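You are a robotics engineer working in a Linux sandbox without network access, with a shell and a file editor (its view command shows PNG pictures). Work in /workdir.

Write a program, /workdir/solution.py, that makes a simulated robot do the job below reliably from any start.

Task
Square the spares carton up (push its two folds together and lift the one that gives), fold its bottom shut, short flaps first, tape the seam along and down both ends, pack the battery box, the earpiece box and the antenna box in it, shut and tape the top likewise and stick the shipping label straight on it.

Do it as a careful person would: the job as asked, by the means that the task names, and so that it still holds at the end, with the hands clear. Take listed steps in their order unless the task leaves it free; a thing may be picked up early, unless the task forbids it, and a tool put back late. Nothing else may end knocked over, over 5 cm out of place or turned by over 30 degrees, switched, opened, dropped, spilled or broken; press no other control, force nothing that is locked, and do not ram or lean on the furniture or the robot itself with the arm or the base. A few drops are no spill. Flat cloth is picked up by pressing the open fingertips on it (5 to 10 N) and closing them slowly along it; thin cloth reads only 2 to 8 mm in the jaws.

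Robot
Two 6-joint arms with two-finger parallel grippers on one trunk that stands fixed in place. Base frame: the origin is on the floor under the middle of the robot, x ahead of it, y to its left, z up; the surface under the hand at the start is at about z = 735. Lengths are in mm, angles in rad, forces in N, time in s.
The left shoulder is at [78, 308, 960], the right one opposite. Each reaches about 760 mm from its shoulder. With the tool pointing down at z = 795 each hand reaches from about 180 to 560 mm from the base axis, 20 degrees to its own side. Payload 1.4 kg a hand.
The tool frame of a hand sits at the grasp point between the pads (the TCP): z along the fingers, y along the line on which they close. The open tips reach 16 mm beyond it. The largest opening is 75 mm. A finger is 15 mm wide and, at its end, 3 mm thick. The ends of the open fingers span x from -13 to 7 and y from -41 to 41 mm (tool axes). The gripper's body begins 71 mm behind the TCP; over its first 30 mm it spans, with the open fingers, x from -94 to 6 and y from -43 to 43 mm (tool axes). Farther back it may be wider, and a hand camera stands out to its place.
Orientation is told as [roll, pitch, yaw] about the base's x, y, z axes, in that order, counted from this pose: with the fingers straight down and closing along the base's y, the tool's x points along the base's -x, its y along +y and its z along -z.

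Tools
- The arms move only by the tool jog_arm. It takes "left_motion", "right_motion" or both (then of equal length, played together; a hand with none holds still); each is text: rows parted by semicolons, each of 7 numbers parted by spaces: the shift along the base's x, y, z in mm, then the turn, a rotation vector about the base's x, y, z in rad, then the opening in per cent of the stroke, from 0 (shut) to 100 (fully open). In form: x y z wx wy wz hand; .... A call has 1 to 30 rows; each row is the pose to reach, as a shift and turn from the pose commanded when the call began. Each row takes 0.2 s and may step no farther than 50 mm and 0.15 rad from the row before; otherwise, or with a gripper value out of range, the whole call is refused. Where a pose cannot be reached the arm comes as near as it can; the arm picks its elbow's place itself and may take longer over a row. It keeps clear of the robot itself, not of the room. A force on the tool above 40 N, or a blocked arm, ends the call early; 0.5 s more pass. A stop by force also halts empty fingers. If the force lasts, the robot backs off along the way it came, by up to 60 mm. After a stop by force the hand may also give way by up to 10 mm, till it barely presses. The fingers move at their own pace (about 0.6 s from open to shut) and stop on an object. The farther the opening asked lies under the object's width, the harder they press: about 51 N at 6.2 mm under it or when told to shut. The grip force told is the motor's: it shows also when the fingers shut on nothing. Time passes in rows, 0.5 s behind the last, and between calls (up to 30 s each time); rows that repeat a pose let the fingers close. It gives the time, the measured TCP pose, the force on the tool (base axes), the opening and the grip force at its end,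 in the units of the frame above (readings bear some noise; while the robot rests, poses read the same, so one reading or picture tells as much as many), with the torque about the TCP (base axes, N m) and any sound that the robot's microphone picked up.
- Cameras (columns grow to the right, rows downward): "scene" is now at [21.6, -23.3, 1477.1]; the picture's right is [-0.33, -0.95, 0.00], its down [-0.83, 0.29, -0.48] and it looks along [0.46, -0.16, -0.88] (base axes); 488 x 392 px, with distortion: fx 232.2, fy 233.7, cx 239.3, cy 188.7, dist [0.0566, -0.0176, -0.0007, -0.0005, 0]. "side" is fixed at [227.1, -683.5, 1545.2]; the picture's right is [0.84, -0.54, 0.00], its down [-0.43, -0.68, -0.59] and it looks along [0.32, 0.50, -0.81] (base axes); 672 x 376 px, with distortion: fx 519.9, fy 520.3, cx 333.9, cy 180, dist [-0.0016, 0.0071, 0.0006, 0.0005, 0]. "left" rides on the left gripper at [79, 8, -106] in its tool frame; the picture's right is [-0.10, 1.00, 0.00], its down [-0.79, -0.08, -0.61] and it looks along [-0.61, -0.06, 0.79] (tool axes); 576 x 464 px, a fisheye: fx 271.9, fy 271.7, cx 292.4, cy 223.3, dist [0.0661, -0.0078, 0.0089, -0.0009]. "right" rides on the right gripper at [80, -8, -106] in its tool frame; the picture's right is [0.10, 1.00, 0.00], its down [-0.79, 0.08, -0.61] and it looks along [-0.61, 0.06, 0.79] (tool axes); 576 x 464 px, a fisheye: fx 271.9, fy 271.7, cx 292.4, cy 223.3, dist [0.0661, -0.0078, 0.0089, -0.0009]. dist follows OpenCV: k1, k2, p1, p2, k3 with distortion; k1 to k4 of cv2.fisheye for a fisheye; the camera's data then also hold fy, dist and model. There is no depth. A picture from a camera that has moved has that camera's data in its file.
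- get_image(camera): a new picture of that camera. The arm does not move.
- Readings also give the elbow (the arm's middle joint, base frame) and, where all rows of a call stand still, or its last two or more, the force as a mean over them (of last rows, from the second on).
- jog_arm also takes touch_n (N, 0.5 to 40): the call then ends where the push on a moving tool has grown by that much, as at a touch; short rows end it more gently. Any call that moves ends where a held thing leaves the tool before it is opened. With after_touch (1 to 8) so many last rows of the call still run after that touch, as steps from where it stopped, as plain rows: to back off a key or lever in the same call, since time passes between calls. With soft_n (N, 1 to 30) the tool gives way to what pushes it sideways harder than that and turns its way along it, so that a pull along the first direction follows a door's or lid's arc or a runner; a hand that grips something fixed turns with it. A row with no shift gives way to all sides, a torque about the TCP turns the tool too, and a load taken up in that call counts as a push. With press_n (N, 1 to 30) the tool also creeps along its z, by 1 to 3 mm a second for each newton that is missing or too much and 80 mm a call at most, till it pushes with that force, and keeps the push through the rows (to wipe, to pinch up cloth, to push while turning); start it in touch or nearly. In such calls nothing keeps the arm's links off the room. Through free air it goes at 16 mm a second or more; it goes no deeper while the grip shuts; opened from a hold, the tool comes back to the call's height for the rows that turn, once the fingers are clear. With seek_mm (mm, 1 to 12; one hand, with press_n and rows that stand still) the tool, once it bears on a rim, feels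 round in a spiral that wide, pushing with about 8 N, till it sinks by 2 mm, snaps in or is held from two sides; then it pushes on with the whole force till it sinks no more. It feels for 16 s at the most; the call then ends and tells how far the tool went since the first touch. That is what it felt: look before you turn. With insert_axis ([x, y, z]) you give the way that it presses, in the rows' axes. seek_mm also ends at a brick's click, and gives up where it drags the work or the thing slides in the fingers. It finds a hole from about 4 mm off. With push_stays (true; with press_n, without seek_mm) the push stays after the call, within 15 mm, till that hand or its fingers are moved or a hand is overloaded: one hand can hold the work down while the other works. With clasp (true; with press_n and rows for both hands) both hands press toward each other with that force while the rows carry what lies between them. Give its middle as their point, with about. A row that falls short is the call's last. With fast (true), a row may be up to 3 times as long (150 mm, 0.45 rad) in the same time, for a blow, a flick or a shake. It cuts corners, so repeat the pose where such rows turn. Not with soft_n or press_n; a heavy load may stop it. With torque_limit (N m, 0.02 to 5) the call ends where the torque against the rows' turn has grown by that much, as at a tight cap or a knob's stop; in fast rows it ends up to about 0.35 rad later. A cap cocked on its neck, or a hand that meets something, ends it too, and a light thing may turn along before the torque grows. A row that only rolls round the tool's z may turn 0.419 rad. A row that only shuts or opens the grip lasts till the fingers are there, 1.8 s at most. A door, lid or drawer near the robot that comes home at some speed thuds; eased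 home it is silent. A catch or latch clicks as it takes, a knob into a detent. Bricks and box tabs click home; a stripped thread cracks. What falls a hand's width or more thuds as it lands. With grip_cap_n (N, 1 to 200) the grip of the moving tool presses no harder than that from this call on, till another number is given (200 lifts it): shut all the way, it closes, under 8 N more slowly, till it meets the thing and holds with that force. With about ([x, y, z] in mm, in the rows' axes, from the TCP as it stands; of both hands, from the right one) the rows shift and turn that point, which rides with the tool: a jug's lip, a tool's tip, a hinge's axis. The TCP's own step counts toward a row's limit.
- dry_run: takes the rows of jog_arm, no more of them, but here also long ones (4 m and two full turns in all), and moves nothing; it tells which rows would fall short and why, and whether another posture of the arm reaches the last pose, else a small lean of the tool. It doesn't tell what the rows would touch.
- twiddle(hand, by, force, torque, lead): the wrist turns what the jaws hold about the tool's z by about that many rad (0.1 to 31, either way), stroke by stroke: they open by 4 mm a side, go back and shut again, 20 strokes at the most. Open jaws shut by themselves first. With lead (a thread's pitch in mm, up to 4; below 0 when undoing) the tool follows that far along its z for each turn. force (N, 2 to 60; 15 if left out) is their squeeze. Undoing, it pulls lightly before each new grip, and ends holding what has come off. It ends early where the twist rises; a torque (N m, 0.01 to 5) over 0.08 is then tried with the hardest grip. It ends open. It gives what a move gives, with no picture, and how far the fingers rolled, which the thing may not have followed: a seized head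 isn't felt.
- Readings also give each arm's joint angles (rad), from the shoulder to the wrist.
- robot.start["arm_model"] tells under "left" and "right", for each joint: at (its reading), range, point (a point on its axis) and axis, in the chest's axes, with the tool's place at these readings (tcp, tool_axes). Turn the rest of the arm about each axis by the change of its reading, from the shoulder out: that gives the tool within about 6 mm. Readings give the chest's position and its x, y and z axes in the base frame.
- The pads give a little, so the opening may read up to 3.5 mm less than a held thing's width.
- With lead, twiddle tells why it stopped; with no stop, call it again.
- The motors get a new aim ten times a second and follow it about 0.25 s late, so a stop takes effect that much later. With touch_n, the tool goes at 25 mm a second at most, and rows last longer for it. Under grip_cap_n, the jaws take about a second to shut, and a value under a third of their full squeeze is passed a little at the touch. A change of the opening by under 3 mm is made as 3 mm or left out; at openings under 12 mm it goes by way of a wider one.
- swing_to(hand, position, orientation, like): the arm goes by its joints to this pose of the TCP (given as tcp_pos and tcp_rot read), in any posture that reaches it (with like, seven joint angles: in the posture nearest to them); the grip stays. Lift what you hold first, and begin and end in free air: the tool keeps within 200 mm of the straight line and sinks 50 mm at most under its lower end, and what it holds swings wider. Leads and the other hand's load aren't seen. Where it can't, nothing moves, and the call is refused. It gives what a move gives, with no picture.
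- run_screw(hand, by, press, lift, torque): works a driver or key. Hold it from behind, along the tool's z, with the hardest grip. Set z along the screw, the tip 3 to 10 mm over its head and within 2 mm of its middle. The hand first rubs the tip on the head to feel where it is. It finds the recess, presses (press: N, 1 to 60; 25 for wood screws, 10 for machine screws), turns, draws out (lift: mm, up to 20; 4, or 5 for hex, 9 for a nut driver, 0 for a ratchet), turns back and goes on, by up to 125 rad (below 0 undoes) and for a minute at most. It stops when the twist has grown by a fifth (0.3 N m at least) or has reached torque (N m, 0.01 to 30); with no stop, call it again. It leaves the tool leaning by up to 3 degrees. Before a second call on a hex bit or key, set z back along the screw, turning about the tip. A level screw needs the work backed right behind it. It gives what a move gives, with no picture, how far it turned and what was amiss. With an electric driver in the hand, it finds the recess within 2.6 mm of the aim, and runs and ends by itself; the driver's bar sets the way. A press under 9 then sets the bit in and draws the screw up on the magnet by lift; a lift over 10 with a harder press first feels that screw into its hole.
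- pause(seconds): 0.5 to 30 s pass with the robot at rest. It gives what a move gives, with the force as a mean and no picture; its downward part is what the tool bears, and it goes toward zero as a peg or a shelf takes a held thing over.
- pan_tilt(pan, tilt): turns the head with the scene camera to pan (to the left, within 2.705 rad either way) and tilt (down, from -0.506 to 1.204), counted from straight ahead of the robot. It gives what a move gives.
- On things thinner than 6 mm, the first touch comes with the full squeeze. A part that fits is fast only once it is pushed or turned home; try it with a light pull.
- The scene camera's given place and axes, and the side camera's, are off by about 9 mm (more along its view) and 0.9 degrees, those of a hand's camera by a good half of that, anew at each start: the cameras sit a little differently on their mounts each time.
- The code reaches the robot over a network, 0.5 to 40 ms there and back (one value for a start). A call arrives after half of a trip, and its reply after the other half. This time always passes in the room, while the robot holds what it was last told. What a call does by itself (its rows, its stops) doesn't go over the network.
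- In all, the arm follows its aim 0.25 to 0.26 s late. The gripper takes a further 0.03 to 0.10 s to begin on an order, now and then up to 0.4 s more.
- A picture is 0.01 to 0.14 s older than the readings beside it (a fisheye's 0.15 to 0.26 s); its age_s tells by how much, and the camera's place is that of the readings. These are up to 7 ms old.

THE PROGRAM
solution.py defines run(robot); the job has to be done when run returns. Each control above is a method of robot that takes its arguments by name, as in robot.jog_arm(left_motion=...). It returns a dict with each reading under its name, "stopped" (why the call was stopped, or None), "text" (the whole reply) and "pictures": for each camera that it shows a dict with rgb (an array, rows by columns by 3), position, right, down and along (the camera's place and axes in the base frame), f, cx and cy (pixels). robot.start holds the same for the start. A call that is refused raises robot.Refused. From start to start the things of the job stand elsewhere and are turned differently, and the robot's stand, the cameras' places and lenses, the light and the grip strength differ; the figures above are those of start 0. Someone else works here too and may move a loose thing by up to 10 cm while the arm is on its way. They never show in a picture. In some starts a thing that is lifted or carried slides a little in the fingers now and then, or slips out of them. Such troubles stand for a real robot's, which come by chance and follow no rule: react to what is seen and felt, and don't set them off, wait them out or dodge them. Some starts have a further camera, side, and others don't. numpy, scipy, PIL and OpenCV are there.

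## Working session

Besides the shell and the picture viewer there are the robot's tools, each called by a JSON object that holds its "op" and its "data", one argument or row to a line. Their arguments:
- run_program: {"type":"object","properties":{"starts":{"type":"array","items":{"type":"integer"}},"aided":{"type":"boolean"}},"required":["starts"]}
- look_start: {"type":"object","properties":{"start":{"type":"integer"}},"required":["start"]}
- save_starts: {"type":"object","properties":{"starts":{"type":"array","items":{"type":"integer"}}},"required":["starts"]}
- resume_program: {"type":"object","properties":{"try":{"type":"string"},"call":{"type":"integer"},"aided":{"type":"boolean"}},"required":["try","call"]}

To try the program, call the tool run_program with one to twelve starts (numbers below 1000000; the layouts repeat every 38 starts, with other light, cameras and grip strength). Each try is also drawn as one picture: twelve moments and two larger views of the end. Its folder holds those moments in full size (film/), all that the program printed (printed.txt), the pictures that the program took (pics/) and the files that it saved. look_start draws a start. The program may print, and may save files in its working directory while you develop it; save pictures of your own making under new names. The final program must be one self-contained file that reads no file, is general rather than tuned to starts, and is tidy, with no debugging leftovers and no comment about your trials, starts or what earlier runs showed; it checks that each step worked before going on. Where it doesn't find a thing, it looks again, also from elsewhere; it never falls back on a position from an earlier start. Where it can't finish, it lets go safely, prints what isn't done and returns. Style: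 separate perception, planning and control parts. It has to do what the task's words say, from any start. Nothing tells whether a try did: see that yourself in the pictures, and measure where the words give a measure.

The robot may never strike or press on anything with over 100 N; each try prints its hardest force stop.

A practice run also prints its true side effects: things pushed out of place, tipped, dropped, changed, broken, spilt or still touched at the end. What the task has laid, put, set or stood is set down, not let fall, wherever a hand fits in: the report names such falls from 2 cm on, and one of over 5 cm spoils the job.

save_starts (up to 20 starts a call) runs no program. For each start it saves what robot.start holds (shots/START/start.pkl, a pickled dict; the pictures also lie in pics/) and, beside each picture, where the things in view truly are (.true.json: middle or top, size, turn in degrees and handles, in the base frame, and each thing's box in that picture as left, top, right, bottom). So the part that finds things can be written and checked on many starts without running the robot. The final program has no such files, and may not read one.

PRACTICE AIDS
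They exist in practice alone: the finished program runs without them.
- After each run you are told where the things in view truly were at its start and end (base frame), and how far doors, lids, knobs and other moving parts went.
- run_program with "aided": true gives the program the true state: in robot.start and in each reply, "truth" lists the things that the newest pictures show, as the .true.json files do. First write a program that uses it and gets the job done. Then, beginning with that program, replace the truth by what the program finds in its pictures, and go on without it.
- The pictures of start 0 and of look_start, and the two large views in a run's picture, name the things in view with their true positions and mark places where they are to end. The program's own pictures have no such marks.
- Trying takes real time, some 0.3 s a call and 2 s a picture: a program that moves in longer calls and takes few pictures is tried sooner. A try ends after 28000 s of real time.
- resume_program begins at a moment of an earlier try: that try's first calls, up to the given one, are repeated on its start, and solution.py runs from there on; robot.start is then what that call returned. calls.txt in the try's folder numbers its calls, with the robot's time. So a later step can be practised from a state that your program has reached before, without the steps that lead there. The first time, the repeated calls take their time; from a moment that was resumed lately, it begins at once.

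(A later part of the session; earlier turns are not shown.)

```bash
cd /workdir && sed -n 1,400p src/planning.py
```

```text
from things import *

# ======================================================================================================================
# Planning: ways for the arms
# ======================================================================================================================

SHUT_HAND = tool_balls(0)
ENOUGH = 0.45                                           # a way with this score needs no bettering
TOWARD_MIDDLE = {'left': 1, 'right': -1}                # along the carton's a


@dataclass(frozen=True)
class Aim:
    """Where a hand is to be, its opening and the force that it is to exert there. What is left out stays."""
    p: np.ndarray = None
    R: np.ndarray = None
    grip: float = None
    push: np.ndarray = None

    def after(self, last):
        return replace(last, **{name: value for name, value in vars(self).items() if value is not None})


def tip_aim(tip, R, grip=None, push=None):
    return Aim(tip - TIP * R[:, 2], R, grip, push)


@dataclass(frozen=True)
class Way:
    """Poses for a hand, one after another, and how well they suit its arm: 1 is roomy, below 0 impossible."""
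    hand: str
    score: float
    p: np.ndarray
    R: np.ndarray

    def aim(self, index, grip=None, push=None):
        return Aim(self.p[index], self.R[index], grip, push)

    def tip(self, index):
        return self.p[index] + TIP * self.R[index][:, 2]

    def balls(self, tool, extra=0.0):
        middles, radii = arm_balls(self.hand, solve(self.hand, self.p, self.R)[0], tool)
        return Balls(middles, radii + extra)


def workable(way, what):
    if way.score <= 0:
        raise Failed(f'the {way.hand} arm has no room to {what}')
    return way


def clearance(hand, joints, tool, obstacles):
    """The least distance from an arm to the obstacles and to the robot itself."""
    middles, radii = arm_balls(hand, joints, tool)
    gaps = [(obstacle.gap(middles) - radii).min(-1) for obstacle in [*obstacles, MAST]]
    gaps.append((PLATFORM.gap(middles[..., 4:, :]) - radii[4:] - 5).min(-1))
    gaps.append((norm(middles[..., :3, None, :] - middles[..., None, 11:, :]) - 40 - radii[11:]).min((-1, -2)))
    gaps.append((norm(middles[..., 9:, :] - ARM_FOOT[hand]) - 60 - radii[9:]).min(-1))
    return np.min(gaps, 0)


def ease(hand, p, R, tool, obstacles):
    """The scores of n ways of m poses each (p: n, m, 3; R: n, m, 3, 3)."""
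    joints, margin = solve(hand, p, R)
    score = np.minimum(margin.min(-1) / 0.4, 1.5)
    score[np.abs(np.diff(joints, axis=1)).max((1, 2), initial=0) > 1.6] = -1
    good = score > 0
    if good.any():
        room = np.minimum(clearance(hand, joints[good], tool, obstacles).min(-1) / 30, 1.5)
        score[good] = np.minimum(score[good], room) + 0.1 * np.maximum(score[good], room) * (room > 0)
    return score


def room_ease(p, R, tool, obstacles):
    """The scores of the same ways by the room that these balls of the tool have, with no regard to the arm."""
    middles = p[..., None, :] + tool[:, :3] @ np.swapaxes(R, -1, -2)
    return np.min([(obstacle.gap(middles) - tool[:, 3]).min((1, 2)) for obstacle in obstacles], 0) / 30


def best_way(hand, p, R, tool, obstacles, limit=np.inf, liking=0.0):
    """The best of n ways. limit caps their scores, and liking is added to them for the choice."""
    R = np.broadcast_to(R, p.shape + (3,))
    scores = np.minimum(ease(hand, p, R, tool, obstacles), limit)
    best = np.argmax(scores + liking * (scores > 0.1))
    return Way(hand, scores[best], p[best], R[best])


def tip_way(hand, tips, R, tool, obstacles, **options):
    return best_way(hand, tips - TIP * R[..., 2], R, tool, obstacles, **options)


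def gliding_way(hand, p, R, obstacles, limit=np.inf):
    """Takes one of n poses at each of m stations (p: m, n, 3), so that the arm has room and the hand turns little."""
    stations, R = np.arange(len(p)), np.broadcast_to(R, p.shape + (3,))
    scores = ease(hand, p.reshape(-1, 1, 3), R.reshape(-1, 1, 3, 3), SHUT_HAND, obstacles).reshape(p.shape[:2])
    scores = np.minimum(scores, limit)
    kept = stations[:, None], np.argsort(-scores)[:, :250]
    scores, p, R = scores[kept], p[kept], R[kept]
    rolls, costs = solve(hand, p, R)[0][..., 5], np.exp(np.minimum(-scores / 0.2, 12))
    total, came_from = costs[0], []
    for i in stations[1:]:
        turning = 3 - R[i - 1].reshape(-1, 9) @ R[i].reshape(-1, 9).T
        options = total[:, None] + 2 * turning + 9 * (np.abs(rolls[i - 1][:, None] - rolls[i]) > 1.5)
        came_from.append(options.argmin(0))
        total = options.min(0) + costs[i]
    picks = [total.argmin()]
    for before in reversed(came_from):
        picks.insert(0, before[picks[0]])
    return Way(hand, scores[stations, picks].min(), p[stations, picks], R[stations, picks])


def route(hand, start, goal, tool, obstacles, margin=25.0):
    """Joint angles along a short way that keeps clear, or None. Near its ends it may be as close as they are."""
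    random, ends = np.random.default_rng(0), np.array([start, goal])
    end_gaps, end_places = clearance(hand, ends, tool, obstacles) - 3, tool_pose(hand, ends)[0]
    low, high = LOWEST + vec(0.1, 0.1, 0.6, 0.1, 0.2, 0.1), HIGHEST - vec(0.1, 0.1, 0.1, 0.1, 0.2, 0.1)

    def rate(ways, steps):
        share = np.linspace(0, 1, steps)[:, None]
        joints = (ways[:, :-1, None] * (1 - share) + ways[:, 1:, None] * share).reshape(len(ways), -1, 6)
        places = tool_pose(hand, joints)[0]
        wanted = np.minimum(margin, (end_gaps + 0.25 * norm(places[..., None, :] - end_places)).min(-1))
        lack = np.maximum(wanted - clearance(hand, joints, tool, obstacles), 0).max(-1)
        return lack, (norm(np.diff(places, axis=1)) + 150 * norm(np.diff(joints, axis=1))).sum(-1) + 300 * lack

    way = np.linspace(start, goal, 5)
    lack = rate(way[None], 12)[0][0]
    if lack == 0:
        return ends
    for spread in (0.5, 0.5, 0.35, 0.25, 0.15, 0.1, 0.06, 0.6, 0.6, 0.4, 0.4, 0.25, 0.15, 0.1, 0.05):
        noise = 0.6 * random.normal(size=(99, 1, 6)) + 0.5 * random.normal(size=(99, 3, 6))
        ways = np.repeat(way[None], 100, 0)
        ways[1:, 1:-1] = np.clip(way[1:-1] + spread * noise * vec(0.6, 0.7, 0.7, 1, 1, 1), low, high)
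        lacks, costs = rate(ways, 8)
        way, lack = ways[costs.argmin()], lacks[costs.argmin()]
        if lack < 2 and spread < 0.07:
            break
    return way if lack < 0.5 * margin else None


def viewing_aims(hand, flat, obstacles, count=10):
    """Poses over the work, as unlike as can be, from which a hand's camera sees the flat carton."""
    random, side = np.random.default_rng(0), TOWARD_MIDDLE[hand]
    R = attitude(*random.uniform((0, -80 - 30 * side, -180), (70, 80 - 30 * side, 180), (6000, 3)).T)
    p = random.uniform((330, -350 + 130 * side, 840), (560, 50 + 130 * side, 1040), (6000, 3)) - TIP * R[..., 2]
    rays = unit(outline(flat.blocks()[0].faces()[5:], 4) - (p + R @ HAND_CAMERA)[:, None]) @ R
    shown = ((rays @ vec(-0.5, 0, 0.87) > 0.66) & (rays @ vec(0.6, 0, 0.8) > 0)).mean(1)
    good = (ease(hand, p[:, None], R[:, None], tool_balls(100), obstacles) > 0.8) * shown
    kept = np.argsort(-good)[:min(150, np.count_nonzero(good))]
    joints, picks = solve(hand, p[kept], R[kept])[0] * vec(2, 2, 2, 1, 1, 0.7), [0]
    while len(picks) < count:
        picks.append(norm(joints[:, None] - joints[picks]).min(1).argmax())
    return [Aim(p[kept[i]], R[kept[i]], 100) for i in sorted(picks, key=lambda i: joints[i, 5])]


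def looking_way(hand, point, outward, obstacles, distance, aside):
    """A pose from which a hand's camera looks over the fingertips, as squarely as can be, at a point of a surface."""
    random = np.random.default_rng(0)
    R = attitude(*random.uniform((0, -180, -180), (75, 180, 180), (6000, 3)).T)
    rays = (R @ unit(random.uniform((-0.35, -aside, 1), (0, aside, 1), (6000, 3)))[..., None])[..., 0]
    p = point - distance * rays - R @ HAND_CAMERA
    return best_way(hand, p[:, None], R[:, None], tool_balls(100), obstacles, -rays @ outward - 0.3)


# ----------------------------------------------------------------------------------------------------------------------
# Moving things on the table

CARRYING = range(3, 11)                                 # the stations of moving_poses that take a thing along
PRESSING = np.array([R for R in attitude(*grid(range(0, 41, 10), range(0, 360, 20), range(0, 360, 30)))
                     if abs(R[2, 0]) < 0.36])           # tool axes with which the fingertips grip on a level surface


def lowered(obstacles, depth):
    """The obstacles, with the table and the flat carton sunk a little so that fingertips may come down to them."""
    return [o.sunk(depth) if isinstance(o, Block) and o.middle[2] < TABLE + 10 else o for o in obstacles]


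def pressing_way(hand, points, obstacles, hover=35):
    """A shut hand comes down on the first point, passes the others and rises."""
    tips = np.vstack([points[0] + hover * EZ, points, points[-1] + hover * EZ])
    return gliding_way(hand, tips[:, None] - TIP * PRESSING[..., 2], PRESSING, lowered(obstacles, 12))


def dragging_ways(thing, goal, points, obstacles, hover=35):
    """Both hands bear on points of a thing (in its own axes) and take it to the goal."""
    ways = {}
    for hand in HANDS:
        passed = np.array([thing.toward(goal, share).world(points[hand]) for share in np.linspace(0, 1, 5)])
        way = ways[hand] = pressing_way(hand, passed, obstacles, hover)
        obstacles = obstacles + [replace(way, p=way.p[1:-1:2], R=way.R[1:-1:2]).balls(SHUT_HAND, 20)]
    return ways


def flat_dragging_ways(flat, goal, obstacles):
    middle, leftward = vec(Tube.WALL / 2, 0, 11), EY @ flat.toward(goal, 0.5).R
    spread = leftward * min(150, 105 / max(abs(leftward[1]), 0.1))
    return dragging_ways(flat, goal, {'left': middle + spread, 'right': middle - spread}, obstacles)


def shut_dragging_ways(carton, goal, obstacles):
    points = {'left': vec(-85, 45, 4), 'right': vec(70, -45, 4)}
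    return dragging_ways(carton, goal, points, obstacles, 30 + 30 * cos(carton.front))


def moving_poses(thing, goal, points, R, hover, lift=0):
    """For n holds in a thing's own axes: over it, on it, the stations CARRYING, down at the goal, and over that."""
    stations = [(0, hover), (0, 0), *product(np.linspace(0, 1, CARRYING.stop - 2), [lift]), (1, 0), (1, hover)]
    stations = [(thing.toward(goal, share), up) for share, up in stations]
    return (np.stack([there.world(points) + up * EZ for there, up in stations], 1),
            np.stack([there.R @ R for there, _ in stations], 1))


def opening_for(box, obstacles):
    """How far the fingers open to take a box: less where something stands close beside it."""
    sides = box.world(grid((-20, 0, 20), box.size[1] * vec(-0.5, 0.5), [30]).T)
    gap = min((obstacle.gap(sides).min() for obstacle in obstacles), default=np.inf)
    return min(100, (box.size[1] + np.clip(gap - 3, 12, 26)) / STROKE)


def box_holding_way(box, p, R, obstacles, liking=0.0):
    """The best of n ways for the left hand that start over a box and on it. The tips may graze its neighbours."""
    opening, obstacles = opening_for(box, obstacles), lowered(obstacles, 14)
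    tool = tool_balls(opening)
    tool[tool[:, 2] > -40, 3] -= 7
    limit = room_ease(p[:, :2], R[:, :2], tool, obstacles)
    return best_way('left', p, R, tool_balls(opening - 45), obstacles, np.minimum(limit, 0.6), liking)


def sliding_way(box, goal, obstacles):
    """The left hand takes a box by its sides and slides it to the goal."""
    along, tilt, lean, turn, roll = grid((-0.25, 0, 0.25), range(-50, 51, 10), (-10, 0, 10), (-14, 0, 14), (0, 180))
    held = rz(turn) @ rx(lean) @ attitude(tilt, 0, roll)
    points = np.outer(along, box.size[0] * EX) + 13 * EZ - TIP * held[..., 2]
    liking = -np.abs([along / 5, tilt / 1000, lean / 60, turn / 120]).sum(0)
    return box_holding_way(box, *moving_poses(box, goal, points, held, 50), obstacles, liking)


def box_dragging_way(box, goal, obstacles):
    """The left fingertips bear on a box's top and take it to the goal."""
    p, R = moving_poses(box, goal, box.size[2] * EZ - TIP * PRESSING[..., 2], PRESSING, 40)
    stations = [0, 1, *CARRYING, -1]
    return best_way('left', p[:, stations], R[:, stations], SHUT_HAND, obstacles, ENOUGH, -PRESSING[:, 2, 2])


def towing_way(carton, goal, obstacles):
    """The left hand pinches the back flap, which stands up, and takes the carton along by it."""
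    along, tilt, lean = grid(range(-100, -39, 15), (45, 55, 65), carton.back * vec(1, 0.5))
    points = np.outer(along, EX) + (HALF_WIDE - 2) * EY + rx(carton.back) @ vec(0, 0, 66)
    return best_way('left', *moving_poses(carton, goal, points, rx(lean) @ attitude(tilt, 0), 45), tool_balls(60),
                    obstacles, liking=lean / 30 - np.abs(along + 70) / 60 - np.abs(tilt - 55) / 30)


# ----------------------------------------------------------------------------------------------------------------------
# Squaring the carton up and standing it on its top flaps

RAISING = (  # the wall's angle, the push between the hands, how far the tip lags under the fold, the hand's lean
    (2, 28, 3, 0), (4, 28, 3, 0), (7, 28, 3, 0), (11, 28, 3, 0), (22, 14, 8, 0), (32, 8, 10, 0), (45, 5, 14, 0.1),
    (60, 3, 18, 0.2), (75, 2, 20, 0.3), (90, 2, 20, 0.3))
TIPPING = (  # the tilt of the carton, that of the pinched flap, the share of the way, the height, the lifting force
    (0, -20, 0, 0, 0), (10, -12, 0.1, 0, 0.5), (25, -8, 0.35, 2, 0.5), (40, -6, 0.6, 5, 0.7), (55, -5, 0.85, 8, 1),
    (65, -4, 1, 8, 1), (65, -3, 1, 0, 0), (73, -2, 1, 0, 0), (81, -1, 1, 0, -0.3), (89, -1, 1, 0, -0.5))


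def raising_rows(angle, misses):
    """The rows of RAISING from this angle on. After a miss the fingers slant more, to meet only the upper layer."""
    columns = np.transpose(RAISING)
    rows = [[np.interp(angle, columns[0], column) for column in columns]] + [row for row in RAISING if row[0] > angle]
    return rows - vec(0, 0, 0, 0.05 * min(misses, 2))


def fold_span(angle):
    """From the fold that stays on the table to the one that rises, in the tube's axes."""
    return vec(2 * Tube.HALF_FLOOR + Tube.WALL * cos(angle), 0, Tube.WALL * sin(angle))


def backing_aim(tube, out, up, lean=0.7, push=None):
    """The left fingertips at the fold that stays on the table; they slant so as to meet the lower layer."""
    return tip_aim(tube.at(-Tube.HALF_FLOOR - out, 0, up), rz(10) @ frame(lean * tube.a - EZ, -tube.b), 0, push)


def raising_aim(tube, angle, out, lag, lean=0.0, push=None):
    """The right fingertips at the fold that rises; they stand so as to meet the upper layer."""
    tip = tube.world(fold_span(angle) + vec(out - Tube.HALF_FLOOR, 0, 2 - lag))
    fingers = (0.16 - 1.5 * lean) * tube.a + (0.05 + angle / 360) * tube.b - EZ
    return tip_aim(tip, frame(fingers, -tube.b), 0, push)


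def overfolding_aim(tube, angle, force=0.0, down=0.0):
    """The right fingertips on the outside of the raised wall."""
    along, outward = cos(angle) * tube.a + sin(angle) * EZ, sin(angle) * tube.a - cos(angle) * EZ
    tip = tube.at(Tube.HALF_FLOOR) + 150 * along + 4 * outward
    return tip_aim(tip, frame(0.3 * tube.b - 0.35 * tube.a - EZ, -tube.b), 0, -force * outward - down * EZ)


def way_through(hand, aims, tool, obstacles):
    return best_way(hand, np.array([[a.p for a in aims]]), np.array([[a.R for a in aims]]), tool, obstacles)


def squaring_ways(tube, obstacles):
    left = [backing_aim(tube, 25, 60), backing_aim(tube, 25, 2), backing_aim(tube, 3, 3, 1.5)]
    right = [raising_aim(tube, 0, 25, -60), raising_aim(tube, 0, 25, 0), raising_aim(tube, 45, 8, 14, 0.1),
             raising_aim(tube, 90, 10, 20, 0.3), overfolding_aim(tube, 133)]
    return [way_through(hand, aims, SHUT_HAND, lowered(obstacles, 20)) for hand, aims in zip(HANDS, (left, right))]


def squaring_line(tube, obstacles):
    """The tube, shifted so that its middle line lies where the hands have room to push, and the score of that."""
    def score(line):
        return min(ENOUGH, *(way.score for way in squaring_ways(line, obstacles)))

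    line = max((tube.shifted(across * tube.b) for across in (0, -10, 10, -20)), key=score)
    return line, score(line)


def tube_nudging_way(tube, obstacles):
    """The fingertips push the near end of the right side, which turns the carton's bottom toward the left hand."""
    return pressing_way('right', tube.world(grid((150, 118, 85), [-100], [40]).T),
                        obstacles + tube.shifted(-62 * tube.a).blocks())


def tipping_frames(tube, goal):
    """For each row of TIPPING, the tube's lower far edge, about which it tips, and its axes."""
    start, end = tube.at(0, 133), vec(goal.x, goal.y, TABLE) - 89 * goal.b
    return [(start + (end - start) * share + up * EZ, tube.toward(goal, share).R @ rx(-tilt))
            for tilt, _, share, up, _ in TIPPING]


def tipping_way(tube, goal, obstacles):
    """The left hand pinches the upper bottom flap: before it, on it, through TIPPING, and clear above it."""
    along, turn, roll = grid(range(-90, 41, 20), range(-80, 61, 10), (0, 180))
    held = rz(turn) @ frame(EY, -EX) @ rz(roll)
    hinge = np.c_[along, np.full_like(along, -181), np.full_like(along, 176)]
    frames = tipping_frames(tube, goal)
    p = [edge + (hinge + rx(row[1]) @ vec(0, -66, 0)) @ axes.T for (edge, axes), row in zip(frames, TIPPING)]
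    R = [axes @ rx(row[1]) @ held for (_, axes), row in zip(frames, TIPPING)]
    on = frames[0][0] + (hinge - 66 * EY) @ tube.R.T
    clear = np.minimum(42 / cos(turn), (along + 140) / np.maximum(-sin(turn), 0.1))[:, None] + 10
    p = np.stack([on - clear * (tube.R @ held)[..., 2] + 8 * EZ, on, *p, p[-1] - clear * R[-1][..., 2] + 10 * EZ], 1)
    R = np.stack([R[0], R[0], *R, R[-1]], 1)
    limit = room_ease(p[:, 1:2], R[:, 1:2], HAND_BALLS, replace(tube, angle=90).blocks()) + 0.3
    return best_way('left', p, R, tool_balls(10), obstacles, np.minimum(limit, 0.7), -np.abs(along + 20) / 300)


# ----------------------------------------------------------------------------------------------------------------------
# Folding flaps

SHORT_FOLD = vec(0, 0, 12, 25, 38, 52, 67, 76, 84, 95, 110, 128, 143, 156)
ON_TIPS = 7                                             # from this station on, the fingertips bear on the flap
LONG_FOLD = vec(0, 0, 10, 20, 32, 45, 57, 70, 82, 92)


def folding_way(hand, carton, side, angles, turned, choices, obstacles, liking=0.0):
    """Shut fingers lie across a flap's edge from inside and bear it down; then they turn and go on with their tips.

    choices: rows of the place along the crease, the first and last tilt, and the first and last heading from outward.
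    """
    middle, axes, _ = carton.crease(side)
    outward, crease = axes[:, 0], axes[:, 1]
    place, tilt0, tilt1, off0, off1 = choices[:, :, None]
    R = attitude(tilt0 + (tilt1 - tilt0) * turned, heading(outward) + off0 + (off1 - off0) * turned)
    along, outside = (ry(-angles) @ EZ) @ axes.T, (ry(-angles) @ EX) @ axes.T
    slant = R[..., 2] @ crease
    over = np.clip((R[..., 2] * outside).sum(-1) / np.sqrt(1 - slant ** 2), 0, 1)[..., None]
    place = place + 23 * slant[:, :1] / np.sqrt(1 - slant[:, :1] ** 2)
    edge = middle + 2 * EZ + place[..., None] * crease + FLAP * along
    tips = edge - 23 * np.sqrt(1 - over ** 2) * along + (23 * over + 6) * outside
    tips[:, 0] += 25 * EZ
    return tip_way(hand, tips, R, SHUT_HAND, obstacles, liking=liking)


def short_folding_way(carton, side, obstacles):
    place, tilt0, tilt1, off, kept = grid((-20, 0, 20), (66, 70), (20, 30), range(-20, 21, 10), (0, 0.5, 1))
    deep = replace(carton, **{other: 130 for other in SHORT_FLAPS if getattr(carton, other) > 45})
    return folding_way('right', carton, side, SHORT_FOLD, np.interp(SHORT_FOLD, (67, 76, 110), (0, 0.66, 1)),
                       np.array([place, tilt0, tilt1, off, off * kept]), obstacles + deep.blocks(without=[side]),
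                       tilt0 / 10 + tilt1 / 100 - np.abs(off) / 150)


def long_folding_way(carton, side, obstacles):
    choices = grid((-85, -65, -45, -25), (66, 70, 74, 78), (30, 40, 50), (30, 40, 50, 60), (0, 0.5, 1))
    steep = np.tan(np.radians(choices[1])) * sin(choices[3]) > np.tan(np.radians(58))
    place, tilt0, tilt1, off, kept = choices[:, steep]
    sign = -SIDES[side][1]
    parts = [carton.body().sunk(14)] + ([carton.flap('front')] if side == 'back' else [])
    choices = np.array([sign * place, tilt0, tilt1, sign * (90 - off), sign * (90 - off * kept)])
    return folding_way('left', carton, side, LONG_FOLD, ramp(LONG_FOLD, 50, 90), choices, obstacles + parts)


# ----------------------------------------------------------------------------------------------------------------------
# Taping

ROLLER_RADIUS = 13.0
TAPING = (  # the roller's place along the seam and above the rim, and the gun's lean
    (175, -48, 12), (137, -48, 14), (137, 0, 18), (116, 22, 20), (50, 17, 35), (-30, 17, 38),
    (-85, 17, 42), (-150, 20, 42), (-150, -8, 43), (-150, -48, 44), (-137, -48, 31), (-180, 50, 35))
TAPING_GRASP = attitude(18, 0, 180)                     # tool axes in the gun's axes


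def gun_balls(grasp, grip=Gun.GRIP):
```

```bash
cd /workdir && sed -n 400,820p src/planning.py
```

```text
def gun_balls(grasp, grip=Gun.GRIP):
    return np.c_[(Gun.BALLS[:, :3] - grip) @ grasp, Gun.BALLS[:, 3]]


def gun_way(gun, obstacles):
    """Over the gun's handle and on it, in the grasp for taping."""
    grip = gun.world(Gun.GRIP)
    return best_way('right', np.array([[grip + 70 * EZ, grip]]), gun.R @ TAPING_GRASP, tool_balls(60),
                    lowered(obstacles, 20))


def gun_moving_way(gun, goal, obstacles):
    """The right hand takes the gun by its handle and carries it low over the table."""
    tilts, back = grid((20, 28, 36, 44), (0, 25, 50, 80))
    p, R = moving_poses(gun, goal, Gun.GRIP - np.outer(back, EX), attitude(tilts, 0), 55, 25)
    return best_way('right', p, R, tool_balls(60), lowered(obstacles, 20), 0.5, -tilts / 200 - back / 150)


def gun_nudging_way(gun, obstacles):
    """The fingertips push the end of the handle to the left, which turns the gun."""
    pivot = gun.world(Gun.BALANCE)
    beside = gun.world(Gun.HANDLE + vec(-40, -35, -4)) - pivot
    return pressing_way('right', pivot + rz(vec(0, -12, -24)) @ beside, obstacles + gun.blocks()[1:])


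def roller_aim(carton, grasp, along, up, lean, across=0.0, push=None):
    """The gun stands on its roller, square to the seam, and leans by its handle toward the left end."""
    axes = carton.R @ np.column_stack([(sin(lean), 0, -cos(lean)), (cos(lean), 0, sin(lean)), -EY])
    return Aim(carton.at(along, across, up) + axes @ (Gun.GRIP - Gun.ROLLER), axes @ grasp, 0, push)


def taping_way(carton, obstacles, stations=TAPING):
    aims = [roller_aim(carton, TAPING_GRASP, *station) for station in stations]
    return way_through('right', aims, tool_balls(30, gun_balls(TAPING_GRASP)), obstacles)


def holding_way(carton, tips, R, grip, stations, obstacles, liking):
    """The left hand comes down on the carton's top, out of the way of the right arm at these stations."""
    tips = carton.world(tips)[:, None] + vec(70, 35, 0)[:, None] * EZ
    p, R = tips - TIP * R[:, None, :, 2], np.repeat(R[:, None], 3, 1)
    middles, radii = arm_balls('left', solve('left', p[:, -1], R[:, -1])[0], tool_balls(grip))
    radii = radii + np.r_[[25] * 9, [18] * 3, [8] * (len(radii) - 12)]
    other = taping_way(carton, [], stations).balls(tool_balls(30, gun_balls(TAPING_GRASP)))
    limit = np.minimum((other.gap(middles) - radii).min(-1) / 30, room_ease(p, R, HAND_BALLS, [carton.body()])) + 0.5
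    return best_way('left', p, R, tool_balls(grip), obstacles, limit, liking)


def seam_holding_way(carton, obstacles):
    """Open fingers hold one long flap each, while the tape is started."""
    along, tilt = grid((-78, -70), (55, 60, 65))
    return holding_way(carton, np.c_[along, 0 * along, 0 * along + 10], carton.R @ attitude(tilt, 0), 100, TAPING[:5],
                       obstacles, -np.abs(tilt - 60) / 20)


def side_holding_way(carton, obstacles):
    """Shut fingers bear on the back of the top, so that the carton stands the roller's push on its left end."""
    along, tilt, toward = grid((-45, -30, -10, 10, 40), (60, 70, 78), range(-120, -30, 10))
    return holding_way(carton, np.c_[along, 0 * along + 66, 0 * along + 10], attitude(tilt, toward), 0, TAPING[6:],
                       obstacles, -np.abs(along + 30) / 200)


def taping_ways(carton, obstacles):
    return (way(carton, obstacles) for way in (taping_way, seam_holding_way, side_holding_way))


# ----------------------------------------------------------------------------------------------------------------------
# Turning the carton over

TALL_HALF = vec(HALF_LONG, HALF_WIDE, 92.5)             # with one end's flaps folded and the other's straight
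CLASP = vec(0, -66, 72.5)                               # from its middle to the line that the fingertips clasp
ROLLING = (  # the roll, the share of the way, the shift along b, the height over the table, the downward push
    (0, 0, 0, 0, 0), (12, 0, 0, 0, 0), (25, 0, 0, 0, 0), (40, 0.2, 0, 3, 0), (56, 0.6, 0, 14, 0), (56, 1, -40, 10, 0),
    (57, 1, -35, 0, 0), (66, 1, -5, 0, 0), (78, 1, 5, 0, 0.5), (90, 1, 0, 0, 1.5), (90, 1, 0, 0, 4), (100, 1, 27, 0, 4),
    (110, 1, 54, 0, 4), (120, 1, 80, 0, 3), (135, 1, 112, 0, 1), (150, 1, 132, 0, 0), (165, 1, 142, 0, 0),
    (180, 1, 144, 0, 0.5))
ON_SIDE = 9                                             # at this row the carton lies on its side
HAND_CORNERS = np.r_[grid((-94, -44, 6), (-43, 43), (-71, -101), [0]).T,
                     vec((99, 0, -106, 0), (79, -25, -100, 0), (79, 25, -100, 0))]


def rolling_blocks(carton, goal):
    """The carton at each row of ROLLING."""
    start, end = carton.at(0, CLASP[1]) * vec(1, 1, 0), goal.at(0, -85) * vec(1, 1, 0)
    blocks = []
    for roll, share, shift, up, _ in ROLLING:
        axes = carton.toward(goal, share).R @ rx(-roll)
        height = TABLE + up + np.abs(axes[2]) @ TALL_HALF
        clasped = start + (end - start) * share + shift * goal.b
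        blocks.append(Block((clasped - axes @ CLASP) * vec(1, 1, 0) + height * EZ, axes, TALL_HALF))
    return blocks


def clasping_way(hand, blocks, obstacles):
    """Shut fingers press on an end wall with their flank, which grips, while the carton rolls between them."""
    inward = TOWARD_MIDDLE[hand] * EX
    pitch, reach, roll = grid(range(-90, 91, 6), (0.48, 0.53, 0.58, 0.63), np.r_[-20:21:10, 160:201:10])
    held = rx(pitch) @ attitude(np.degrees(np.arcsin(reach)), heading(inward), roll + 90)
    held = held[(np.abs(inward @ held)[:, 1] > 0.77) | (held[:, 2, 2] < -0.75)]
    R = np.stack([frame(EZ, block.R[:, 0]) @ held for block in blocks])
    p = np.array([block.middle + block.R @ (CLASP - 126 * inward) for block in blocks])[:, None] - 13 * R[..., 2]
    limit = [2 * room_ease(p[i, :, None], R[i, :, None], HAND_CORNERS, [block]) for i, block in enumerate(blocks)]
    return gliding_way(hand, p, R, lowered(obstacles, 12), np.array(limit))


# ----------------------------------------------------------------------------------------------------------------------
# Packing

GRASP_TILT, GRIP_HEIGHT, FROM_END = 33.0, 11.0, 30.0    # the hold on a box: near its middle, so that it hangs level
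HOVER = 1030.0                                          # from this height a box clears the flaps, however it hangs
ENTRY, NEAREST = 62.0, 42.0                             # the fingertips along the carton, with room for the camera
FAR_END = 56.0                                          # beyond this, a box is in the way of the short flaps
INNER_LANE, OUTER_LANE = 22.0, 45.0                     # across the carton


def box_grasps(box, spots, tilt=GRASP_TILT):
    """For each spot of the box, two ways round: the poses over it and on it, as (2 n, 2, 3) and (2 n, 2, 3, 3)."""
    spots = (spots[:, None] + vec((0, 0, 0), (0, 0, 180))).reshape(-1, 3)
    tips = at_spots(spots, grid([box.size[0] / 2 - FROM_END], [0], GRIP_HEIGHT + vec(70, 0)).T)
    R = np.repeat(attitude(tilt, spots[:, 2])[:, None], 2, 1)
    return tips - TIP * R[..., 2], R


def grasping_way(box, obstacles):
    """The hold for packing, with the hand tilted a little more or less if need be."""
    ways = (box_holding_way(box, *box_grasps(box, box.spot[None], GRASP_TILT + more), obstacles)
            for more in (0, 6, -5, 12))
    return max(ways, key=lambda way: min(way.score, 0.2))


def laying_aims(box, way):
    """Lays a box back where it was taken, in an arc about its near end, so that it lies flat even if it hung."""
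    onward = unit(way.R[1][:, 2] * vec(1, 1, 0))
    return [Aim(way.p[1] + (box.size[0] - FROM_END + 10) * ((cos(angle) - 1) * onward + sin(angle) * EZ), way.R[1])
            for angle in range(75, -1, -15)]


def packing_aim(carton, along, across, z, grip=None, push=None):
    """The left fingertips in or over the open carton. The hand tilts to reach high, and leans away from a near wall."""
    lean = 16 * np.sign(across) * ramp(abs(across), INNER_LANE + 9, OUTER_LANE)
    R = carton.R @ rx(lean) @ attitude(np.interp(z, (800, HOVER), (GRASP_TILT, 56)), 0)
    return tip_aim(carton.at(along, across, z - carton.rim), R, grip, push)


def packing_way(carton, obstacles):
    stations = [(ENTRY, 0, z) for z in (HOVER, 950, 880, 800)] + [(NEAREST, side * OUTER_LANE, 758) for side in (-1, 1)]
    return way_through('left', [packing_aim(carton, *s) for s in stations], tool_balls(60), lowered(obstacles, 14))


# ----------------------------------------------------------------------------------------------------------------------
# Labelling

LABEL_LANE, LABEL_GRIP = 43.0, -42.0                    # across the carton's top; the fingertips along the label
PEELING = (  # the fingertips along the label and above it, and the change of the hand's tilt
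    (-85, 5, 0), (-60, -4, 0), (LABEL_GRIP, -4, 0), (-55, -1, -1), (-80, 4, -4), (-110, 11, -7), (-140, 26, -10),
    (-140, 96, -10))
LAYING = (  # the fingertips along the carton and above its rim, and the hand's tilt
    (-30, 110, 72), (-30, 65, 72), (-33, 50, 72), (-37, 35, 70), (-41, 22, 66), (LABEL_GRIP, 12, 62),
    (LABEL_GRIP, 16, 62), (-62, 21, 62), (-120, 36, 62))


def labelling_ways(feeder, carton, obstacles):
    """The ways through PEELING and LAYING for one hold on the label, with the jaws closing up and down."""
    ways = []
    for tilt, askew, roll in product((70, 75, 80), (0, -12, 12, -24, 24, -36, 36), (90, -90)):
        along, up, change = np.transpose(PEELING)
        tips = feeder.world(np.c_[along, 0 * along, FEEDER_TOP - TABLE + up])[None]
        R = feeder.R @ attitude(tilt + change, askew, roll)
        peeling = tip_way('left', tips, R, tool_balls(30), obstacles + [carton.body()])
        along, up, tilts = np.transpose(LAYING)
        tips = carton.world(np.c_[along, 0 * along + LABEL_LANE, up])[None]
        laying = tip_way('left', tips, carton.R @ attitude(tilts, askew, roll), SHUT_HAND, obstacles + feeder.blocks())
        liking = min(peeling.score, laying.score, 0.5) - abs(askew) / 200 - (tilt - 70) / 100 + 0.01 * (roll > 0)
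        ways.append((liking, peeling, laying))
    return max(ways, key=lambda way: way[0])[1:]


# ======================================================================================================================
# Planning: where on the table each step is done
# ======================================================================================================================


def choose(candidates, scores):
    """The first candidate whose scores are all good enough, or else the one whose worst score is best."""
    best, best_score = None, -np.inf
    for candidate in candidates:
        score = ENOUGH
        for part in scores(candidate):
            score = min(score, part)
            if score <= best_score:
                break
        else:
            best, best_score = candidate, score
            if score >= ENOUGH:
                break
    return best


def around(thing, xs, ys, yaws, weight=5.0):
    """The thing with these shifts and turns, the least changed first."""
    changes = sorted(product(xs, ys, yaws), key=lambda change: norm(vec(*change) * vec(1, 1, weight)))
    return [replace(thing, x=thing.x + x, y=thing.y + y, yaw=thing.yaw + yaw) for x, y, yaw in changes]


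def room(things, blocks):
    """The least gap between these things and the blocks."""
    points = np.concatenate([outline(thing.faces()) for thing in things])
    return min((block.gap(points).min() for block in blocks), default=999.0)


def swept(*stops):
    return [a.toward(b, share) for a, b in zip(stops, stops[1:]) for share in (0.25, 0.5, 0.75, 1)]


class Layout:
    """The spots for the steps, chosen for the arms' reach and for the things that must stay where they are."""

    def __init__(self, table, fixed, gun, flat):
        self.table, self.fixed, self.home, self.start = table, fixed, gun, flat
        self.back = choose(around(gun, (0, -12, -24), (0, 8, 16), (0, -6, -12, -18), 2), self.back_scores)
        shifts = range(-60, 181, 20), range(-20, 221, 20)
        near = around(Gun(table.x + 170, table.y - 890, 42), *shifts, (-9, -5, 0, 8))
        self.ready = choose(near, self.ready_scores)
        self.aside = choose([self.ready] + around(replace(near[0], yaw=15), *shifts, (-15, 0, 15)), self.aside_scores)
        self.early = fixed + self.aside.blocks()        # what stands about while the carton lies
        usual = Tube(450, min(-110, table.y - 440), -90)
        near = around(usual, range(-45, 121, 15), range(-100, 101, 20), (-10, -5, 0, 10))
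        self.flat = choose([flat] * (abs(flat.yaw + 90) < 12) + near, self.flat_scores)
        self.stop = self.next_stop(flat)
        self.fixed = self.early + self.ready.blocks()
        aside = np.clip(table.y - 300, -75, 0)          # where the boxes have little room, the work moves right
        shifts, turns = (range(-40, 121, 20), range(-120, 61, 15)), (-10, -5, 0, 5)
        self.standing = choose(around(Carton(450, -120 + 0.7 * aside, -57), *shifts, turns), self.standing_scores)
        usual = Carton(430, -115, -60, RIM_UPRIGHT)
        self.packing = choose(around(usual, *shifts, (-12, -6, 0, 6, 12)), self.packing_scores)
        self.rolling, self.taping = Carton(460, -120 + 0.7 * aside, -56).shut(), {}
        for rim in (RIM_BOTTOM_UP, RIM_UPRIGHT):
            usual = Carton(490, -145 + 0.5 * aside, -41, rim)
            near = around(usual, range(-80, 41, 20), range(-100, 61, 20), range(-20, 11, 5))
            self.taping[rim] = choose(near, self.taping_scores)
        self.rolling = choose(around(self.rolling, *shifts, turns), self.rolling_scores)

    @property
    def obstacles(self):
        return self.fixed + self.table.blocks()

    def back_scores(self, gun):
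        yield gun_moving_way(gun, gun, self.obstacles).score + 0.15

    def gun_scores(self, gun):
        yield (self.table.inside(gun.at(*Gun.BALANCE)) - 70) / 60
        yield room([self.home.toward(gun, share) for share in (0.5, 1)], self.fixed) / 40
        yield gun_moving_way(gun, gun, self.obstacles).score + 0.1
        yield gun_moving_way(self.back, gun, self.obstacles).score + 0.35

    def ready_scores(self, gun):
        yield gun_way(gun, self.obstacles).score + 0.05
        yield from self.gun_scores(gun)

    def aside_scores(self, gun):
        yield room([gun], self.start.blocks()) / 40
        yield from self.gun_scores(gun)

    def flat_scores(self, tube):
        yield (self.table.inside(np.array([tube.at(-150), tube.at(320)])).min() - 50) / 60
        yield room([tube, replace(tube, angle=135)], self.early) / 40
        yield squaring_line(tube, self.early + self.table.blocks())[1]
        standing = Carton(max(450, self.table.x + 90), min(-120, tube.y + 30), -57)
        yield tipping_way(tube.shifted((-15, 14)), standing, self.early + self.table.blocks()).score + 0.15

    def carton_scores(self, carton):
        yield (self.table.inside(carton.origin) - 55) / 70
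        yield room([carton], self.fixed) / 50

    def short_flap_scores(self, carton):
        yield short_folding_way(replace(carton, right=85, yaw=carton.yaw + 3), 'left', self.obstacles).score + 0.2
        yield short_folding_way(carton, 'right', self.obstacles).score + 0.15

    def standing_scores(self, carton):
        yield from self.carton_scores(carton)
        yield from self.short_flap_scores(carton)
        yield tipping_way(self.flat, carton, self.obstacles).score + 0.2
        yield towing_way(carton, carton, self.obstacles).score

    def taping_scores(self, carton):
        yield from self.carton_scores(carton)
        yield room([carton], self.home.blocks()) / 50
        yield from (way.score + 0.1 for way in taping_ways(carton, self.obstacles))
        yield towing_way(carton, carton, self.obstacles).score + 0.1
        yield from (long_folding_way(carton, side, self.obstacles).score + 0.15 for side in LONG_FLAPS)

    def packing_scores(self, carton):
        yield from self.carton_scores(carton)
        yield (self.table.inside(carton.at(HALF_LONG, -165)) + 10) / 60
        yield packing_way(carton, self.obstacles).score + 0.1
        yield from self.short_flap_scores(carton)
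        blocks = rolling_blocks(Carton(0, 0, 0).put(carton), carton)[5::3]
        yield room(blocks, self.fixed) / 50
        yield from (clasping_way(hand, blocks, self.obstacles).score + 0.2 for hand in HANDS)

    def rolling_scores(self, carton):
        yield from self.carton_scores(carton)
        blocks = rolling_blocks(carton, self.packing)[:6]
        yield room(blocks, self.fixed) / 50
        yield from (clasping_way(hand, blocks[::2], self.obstacles).score + 0.2 for hand in HANDS)
        ways = shut_dragging_ways(self.taping[RIM_BOTTOM_UP], carton, self.obstacles)
        yield from (way.score + 0.2 for way in ways.values())

    def folding(self, carton, boxes):
        """Where to tow the carton so that the right hand can fold its short flaps."""
        def scores(spot):
            yield from self.carton_scores(spot)
            yield room([spot.body()], boxes) / 20
            yield from self.short_flap_scores(spot)
            yield towing_way(carton, spot, self.obstacles).score + 0.2

        usual = self.standing if carton.rim == RIM_BOTTOM_UP else self.packing
        return choose(around(usual, (-30, -15, 0, 15), (-15, 0, 15, 30), (-4, -8, -12)), scores)

    def filling(self, carton, boxes):
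        """Where the carton is to stand so that the left hand can take the first of these boxes and put it in."""
        def hand_scores(spot):
            yield packing_way(spot, self.obstacles).score
            yield grasping_way(boxes[0], others + spot.blocks()).score + 0.3 - min(without_carton, 0.2)

        def scores(spot):
            yield from self.carton_scores(spot)
            yield room([spot.body()], blocks) / 25
            yield from (score + 0.15 for score in hand_scores(spot))
            yield towing_way(carton, spot, self.obstacles).score + 0.3

        blocks = [box.blocks()[0] for box in boxes]
        others = self.obstacles + blocks[1:]
        without_carton = grasping_way(boxes[0], others).score
        if min(hand_scores(carton)) > 0.15:
            return carton
        return choose(around(self.packing, range(-75, 46, 15), range(-75, 76, 15), (-8, 0, 8, 16), 3), scores)

    def suits(self, flat):
        """Whether the flat carton lies near enough to its spot."""
        return flat.near(self.flat, 10, 4) or flat.near(self.flat, 20, 6) and min(self.flat_scores(flat)) > 0.25

    def suits_taping(self, carton):
        spot = self.taping[carton.rim]
        score = min(way.score for way in taping_ways(carton, self.obstacles))
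        return carton.near(spot, 20, 6) or carton.near(spot, 35, 9) and score > 0.15

    def next_stop(self, flat):
        """Where to drag the flat carton next: to its spot, or half way if it would turn far or brush something."""
        def scores(stop):
            yield (self.table.inside(stop.at(Tube.WALL / 2)) - 60) / 60
            yield (room(swept(flat, stop, self.flat), self.early) + 10) / 40

        if abs(wrapped(flat.yaw - self.flat.yaw)) < 45 and room(swept(flat, self.flat), self.early) > 0:
            return self.flat
        return choose(around(flat.toward(self.flat, 0.5), range(-120, 41, 20), range(-60, 91, 30), [0]), scores)

    def keep_out(self, flat):
        """The room that the carton and the left fingers take up low over the table, all through the job."""
        spots = [self.standing, self.taping[RIM_BOTTOM_UP], self.rolling, self.packing, self.taping[RIM_UPRIGHT]]
        cartons = [carton.body() for carton in [self.standing] + swept(*spots)]
        tubes = [tube.blocks()[0] for tube in swept(self.start, self.stop, self.flat)]
        flat, extra = (flat, 0) if self.suits(flat) else (self.flat, 6)
        leaning = [flat.block((-50, 0, 20), (100, Tube.HALF_DEEP, 20))]
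        fingers = [squaring_ways(squaring_line(flat, self.early)[0], [])[0].balls(SHUT_HAND, extra),
                   self.packing.block((-135, 45, -80), (20, 40, 20))]
        return cartons + tubes + leaning + fingers + rolling_blocks(self.rolling, self.packing)[::2]


def box_gaps(box, spots, obstacles):
    """The least gap between the box and the obstacles, for each of its spots (x, y, yaw)."""
    rim = box.local(outline(box.faces()[4:], 5))
    return np.min([obstacle.gap(at_spots(spots, rim)).min(-1) for obstacle in obstacles], 0)


def pair_gaps(box, spots, other, other_spots):
    """The gap between two boxes, for each pair of their spots."""
    rim = at_spots(spots, box.local(outline(box.faces()[4:5], 4))) - at_spots(other_spots, ZERO[None])
    return beyond((rim @ rz(other_spots[..., 2]))[..., :2], other.size[:2] / 2).min(-1)


def parking_ways(box, keep_out, obstacles, layout):
    """The best ways for a box, with their costs: to a spot out of the way, on the table, within reach and not far."""
    moves = grid(range(-360, 301, 15), range(-120, 301, 15), range(-60, 91, 30)).T
    middles = box.origin + moves * vec(1, 1, 0)
    inside, free = layout.table.inside(middles), np.all([part.gap(middles + 10 * EZ) > 5 for part in keep_out], 0)
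    moves, inside = (values[(inside > 28) & free | ~moves.any(-1)] for values in (moves, inside))
    ways, moved = box.spot + moves[:, None] * np.linspace(0.15, 1, 6)[:, None], moves.any(-1)
    gaps, later = box_gaps(box, ways[:, -1], keep_out), lowered(layout.obstacles, 14) + layout.packing.blocks()
    grasp = ease('left', *box_grasps(box, ways[:, -1]), tool_balls(opening_for(box, [])), later).reshape(-1, 2).max(-1)
    lacks = (np.maximum(14 + 12 * moved - gaps, 0) + 5 * np.maximum(10 - gaps, 0)
             + 100 * np.maximum(0.15 + 0.2 * moved - grasp, 0) + 25 * (grasp < 0.05)
             + moved * (np.maximum(8 - box_gaps(box, ways, obstacles).min(-1), 0) + 0.3 * np.maximum(45 - inside, 0)))
    costs = norm(moves * vec(1, 1, 1.5)) + 100 * moved + 20 * lacks
    best = np.argsort(costs)[:150]
    return ways[best], costs[best]


def parking_moves(boxes, keep_out, obstacles, layout):
    """The boxes that have to be slid aside, each with its goal, in an order that keeps them off one another."""
    ways, costs = zip(*(parking_ways(box, keep_out, obstacles, layout) for box in boxes))
    moved = [(way[:, -1] != box.spot).any(-1) for box, way in zip(boxes, ways)]

    def spread(values, *axes):
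        return np.expand_dims(values.T if axes[0] > axes[-1] else values, tuple(set(range(len(boxes))) - set(axes)))

    def hindrance(i, j):
        """For box i moving before box j."""
        first = pair_gaps(boxes[i], ways[i], boxes[j], boxes[j].spot).min(-1)
        second = pair_gaps(boxes[j], ways[j], boxes[i], ways[i][:, None, -1:])
        wanted, gaps = 22 + 10 * (moved[i][:, None] | moved[j]), second[..., -1]
        lacks = 2 * (np.maximum(8 - first, 0)[:, None] + np.maximum(8 - second.min(-1), 0) + np.maximum(18 - gaps, 0))
        return spread(20 * (lacks + np.maximum(wanted - gaps, 0)), i, j)

    numbers = range(len(boxes))
    hindrances = {pair: hindrance(*pair) for pair in permutations(numbers, 2)}
    alone = sum(spread(costs[i], i) for i in numbers)
    totals = {order: alone + sum(map(hindrances.get, combinations(order, 2))) for order in permutations(numbers)}
    order = min(totals, key=lambda order: totals[order].min())
    picks = np.unravel_index(totals[order].argmin(), alone.shape)
    return [(boxes[i], Box(*ways[i][picks[i], -1], boxes[i].name)) for i in order if moved[i][picks[i]]]
```

```bash
cd /workdir && sed -n 1,260p src/things.py
```

```text
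from geometry import *

# ======================================================================================================================
# The things of the job
# ======================================================================================================================

TABLE = 735.0
HALF_LONG, HALF_WIDE, FLAP = 123.5, 88.5, 85.0          # the carton's outside
RIM_BOTTOM_UP, RIM_UPRIGHT = 920.0, 836.0               # height of the upper flaps' creases
SIDES = {'left': -EX, 'right': EX, 'front': -EY, 'back': EY}
SHORT_FLAPS, LONG_FLAPS = ('right', 'left'), ('back', 'front')
BOX_SIZES = {'battery box': (90, 52, 28), 'earpiece box': (70, 50, 32), 'antenna box': (120, 34, 26)}
BOX_SIDES = {'battery box': -1, 'earpiece box': 1, 'antenna box': 0}            # where they go, across the carton
LABEL_LONG, LABEL_WIDE, FEEDER_TOP = 114.0, 76.0, 810.0


def sheet(corner, one_way, other_way):
    return np.array([corner, corner + one_way, corner + one_way + other_way, corner + other_way])


def at_spots(spots, points):
    """Where points of a thing (k, 3) lie when it stands at each of these spots (..., 3: x, y, yaw)."""
    return spots[..., None, :] * vec(1, 1, 0) + TABLE * EZ + points @ rz(-spots[..., 2])


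@dataclass(frozen=True)
class Placed:
    """A thing's place on the table. Its own axes are a (along it), b (across it) and z."""
    x: float
    y: float
    yaw: float

    @property
    def xy(self):
        return vec(self.x, self.y)

    @property
    def spot(self):
        return vec(self.x, self.y, self.yaw)

    @property
    def R(self):
        return rz(self.yaw)

    @property
    def a(self):
        return self.R[:, 0]

    @property
    def b(self):
        return self.R[:, 1]

    @property
    def origin(self):
        return vec(self.x, self.y, TABLE)

    def at(self, along, across=0.0, up=0.0):
        return self.world(vec(along, across, up))

    def world(self, points):
        return self.origin + points @ self.R.T

    def local(self, points):
        return (points - self.origin) @ self.R

    def put(self, spot):
        return replace(self, x=spot.x, y=spot.y, yaw=spot.yaw)

    def shifted(self, shift):
        return replace(self, x=self.x + shift[0], y=self.y + shift[1])

    def toward(self, spot, share):
        x, y = self.xy + (spot.xy - self.xy) * share
        return replace(self, x=x, y=y, yaw=self.yaw + wrapped(spot.yaw - self.yaw) * share)

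    def near(self, spot, distance, angle):
        return norm(self.xy - spot.xy) < distance and abs(wrapped(self.yaw - spot.yaw)) < angle

    def block(self, middle, half):
        return Block(self.at(*middle), self.R, half)

    def faces(self):
        return np.concatenate([block.faces() for block in self.blocks()])


@dataclass(frozen=True)
class Table(Placed):
    """The table, placed by its front left corner."""

    def faces(self):
        return self.world(sheet(ZERO, 300 * EX, -800 * EY))[None]

    def blocks(self):
        return [self.block((450, -900, -35), (450, 900, 35))]

    def inside(self, points):
        """How far points lie from the front and left edges."""
        local = self.local(points)
        return np.minimum(local[..., 0], -local[..., 1])


@dataclass(frozen=True)
class Leaflet(Placed):
    """The leaflet, placed by the middle of its foot; it leans back along a."""

    def faces(self):
        return self.world(sheet(-210 * EY, 420 * EY, vec(67, 0, 132)))[None]

    def blocks(self):
        return [Block(self.at(93, 0, 120), self.R @ ry(27), (30, 210, 150))]


@dataclass(frozen=True)
class Feeder(Placed):
    """The label feeder, placed by the middle of the label that it offers at its end toward -a."""

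    def blocks(self):
        return [self.block((26, 0, 37.5), (59, 60, 37.5)), self.block((-45, 0, 75), (12, LABEL_WIDE / 2, 2))]

    def faces(self):
        """Its body, without the label's free end."""
        return self.blocks()[0].faces()


@dataclass(frozen=True)
class Label(Placed):
    z: float = FEEDER_TOP

    def faces(self):
        corner = vec(-LABEL_LONG / 2, -LABEL_WIDE / 2, self.z - TABLE)
        return self.world(sheet(corner, LABEL_LONG * EX, LABEL_WIDE * EY))[None]

    def blocks(self):
        return [self.block((0, 0, self.z - TABLE), (LABEL_LONG / 2, LABEL_WIDE / 2, 1))]


@dataclass(frozen=True)
class Box(Placed):
    name: str = ''
    floor: float = TABLE

    @property
    def size(self):
        return vec(*BOX_SIZES[self.name])

    def blocks(self):
        return [self.block((0, 0, self.floor - TABLE + self.size[2] / 2), self.size / 2)]


@dataclass(frozen=True)
class Gun(Placed):
    """The tape gun, lying on its side; a points from the handle to the roller and b to the roll and the blade."""
    MIDDLE = 29.0
    ROLL, ROLLER, HANDLE = vec(31, 7.5, 0), vec(140, -49.5, 0), vec(-93, -17, 0)
    GRIP, BALANCE, WEIGHT = vec(-54, -17, -4), vec(33, -5, 0), 4.4
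    BALLS = vec((31, 7.5, 0, 58), (140, -49.5, 15, 14), (140, -49.5, -15, 14), (120, -35, 15, 18), (120, -35, -15, 18),
                (92, -25, 0, 30), (-90, -17, 0, 18), (-115, -17, 0, 18), (-140, -17, 0, 18))

    @property
    def origin(self):
        return vec(self.x, self.y, TABLE + self.MIDDLE)

    def blocks(self):
        return [self.block(self.HANDLE, (60, 11, 16)), Disc(self.world(self.ROLL), 55, self.MIDDLE),
                self.block((112, -35, 0), (42, 28, self.MIDDLE))]

    def faces(self):
        """The handle and the roll."""
        rim = self.ROLL + 24 * EZ + 55 * rz(np.arange(14) * 30.0)[:, :, 0]
        top = [[self.ROLL + 24 * EZ, *rim[i:i + 3]] for i in range(0, 12, 2)]
        side = [sheet(rim[i], rim[i + 1] - rim[i], -48 * EZ) for i in range(12)]
        return np.concatenate([self.blocks()[0].faces(), self.world(np.array(top + side))])


@dataclass(frozen=True)
class Tube(Placed):
    """The carton as it lies, placed by the middle of the long wall on the table; its top flaps point along b.

    Its short walls lean toward a and rise by the angle: that is 2 when it is flat and 90 when it is square.
    """
    angle: float = 2.0
    HALF_FLOOR, WALL, HALF_DEEP = 120.0, 170.0, 136.0

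    def section(self):
        """The corners of its outside, from the fold at -a round by the table."""
        rise = vec(cos(self.angle), 0, sin(self.angle)) * self.WALL + vec(0, 0, 7)
        foot = vec(self.HALF_FLOOR + 3 * sin(self.angle), 0, 0)
        return np.array([-foot, foot, foot + rise, -foot + rise])

    def faces(self):
        corners = self.section() - self.HALF_DEEP * EY
        sides = np.roll(corners, -1, 0) - corners
        return self.world(np.array([sheet(c, side, 2 * self.HALF_DEEP * EY) for c, side in zip(corners, sides)]))

    def blocks(self):
        low, high = self.section().min(0), self.section().max(0)
        return [self.block((low + high) / 2, (high - low) / 2 + self.HALF_DEEP * EY)]


@dataclass(frozen=True)
class Carton(Placed):
    """The carton as it stands, placed by the middle of its rim, with the angles of its upper flaps.

    A flap stands up at 0 and lies flat at 90. The skew turns the short walls out of square.
    """
    rim: float = RIM_BOTTOM_UP
    skew: float = 0.0
    left: float = 0.0
    right: float = 0.0
    front: float = 0.0
    back: float = 0.0

    @property
    def origin(self):
        return vec(self.x, self.y, self.rim)

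    @property
    def play(self):
        """About how far it may be out of square: a taped bottom or folded flaps hold it."""
        return 4.0 if self.rim == RIM_BOTTOM_UP and self.left + self.right < 120 else 0.5

    def crease(self, side):
        """The middle of a flap's crease, axes there (outward, along it, up), and its half length."""
        short = side in SHORT_FLAPS
        outward = self.R @ rz(self.skew * short) @ SIDES[side]
        reach = self.R @ rz(self.skew * (not short)) @ SIDES[side] * ((HALF_LONG if short else HALF_WIDE) - 2)
        middle = self.origin + reach + (-2 if short else 2) * EZ
        return middle, frame(EZ, outward), HALF_WIDE if short else HALF_LONG

    def wall(self, side):
        middle, R, half = self.crease(side)
        height = middle[2] - TABLE
        return Block(middle - height / 2 * EZ, R, (2, half, height / 2))

    def flap(self, side):
        middle, R, half = self.crease(side)
        R = R @ ry(-getattr(self, side))
        return Block(middle + R[:, 2] * FLAP / 2, R, (2, half - 4, FLAP / 2))

    def blocks(self, without=()):
        return [part(side) for side in SIDES if side not in without for part in (self.wall, self.flap)]

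    def body(self):
        """The carton up to its rim, as one block."""
        height = self.rim + 4 - TABLE
        return self.block((0, 0, 4 - height / 2), (HALF_LONG, HALF_WIDE, height / 2))

    def faces(self):
        return np.array([block.faces()[1] for block in self.blocks()] + [self.body().faces()[4]])

    def shut(self):
        return replace(self, left=90, right=90, front=90, back=90)
```

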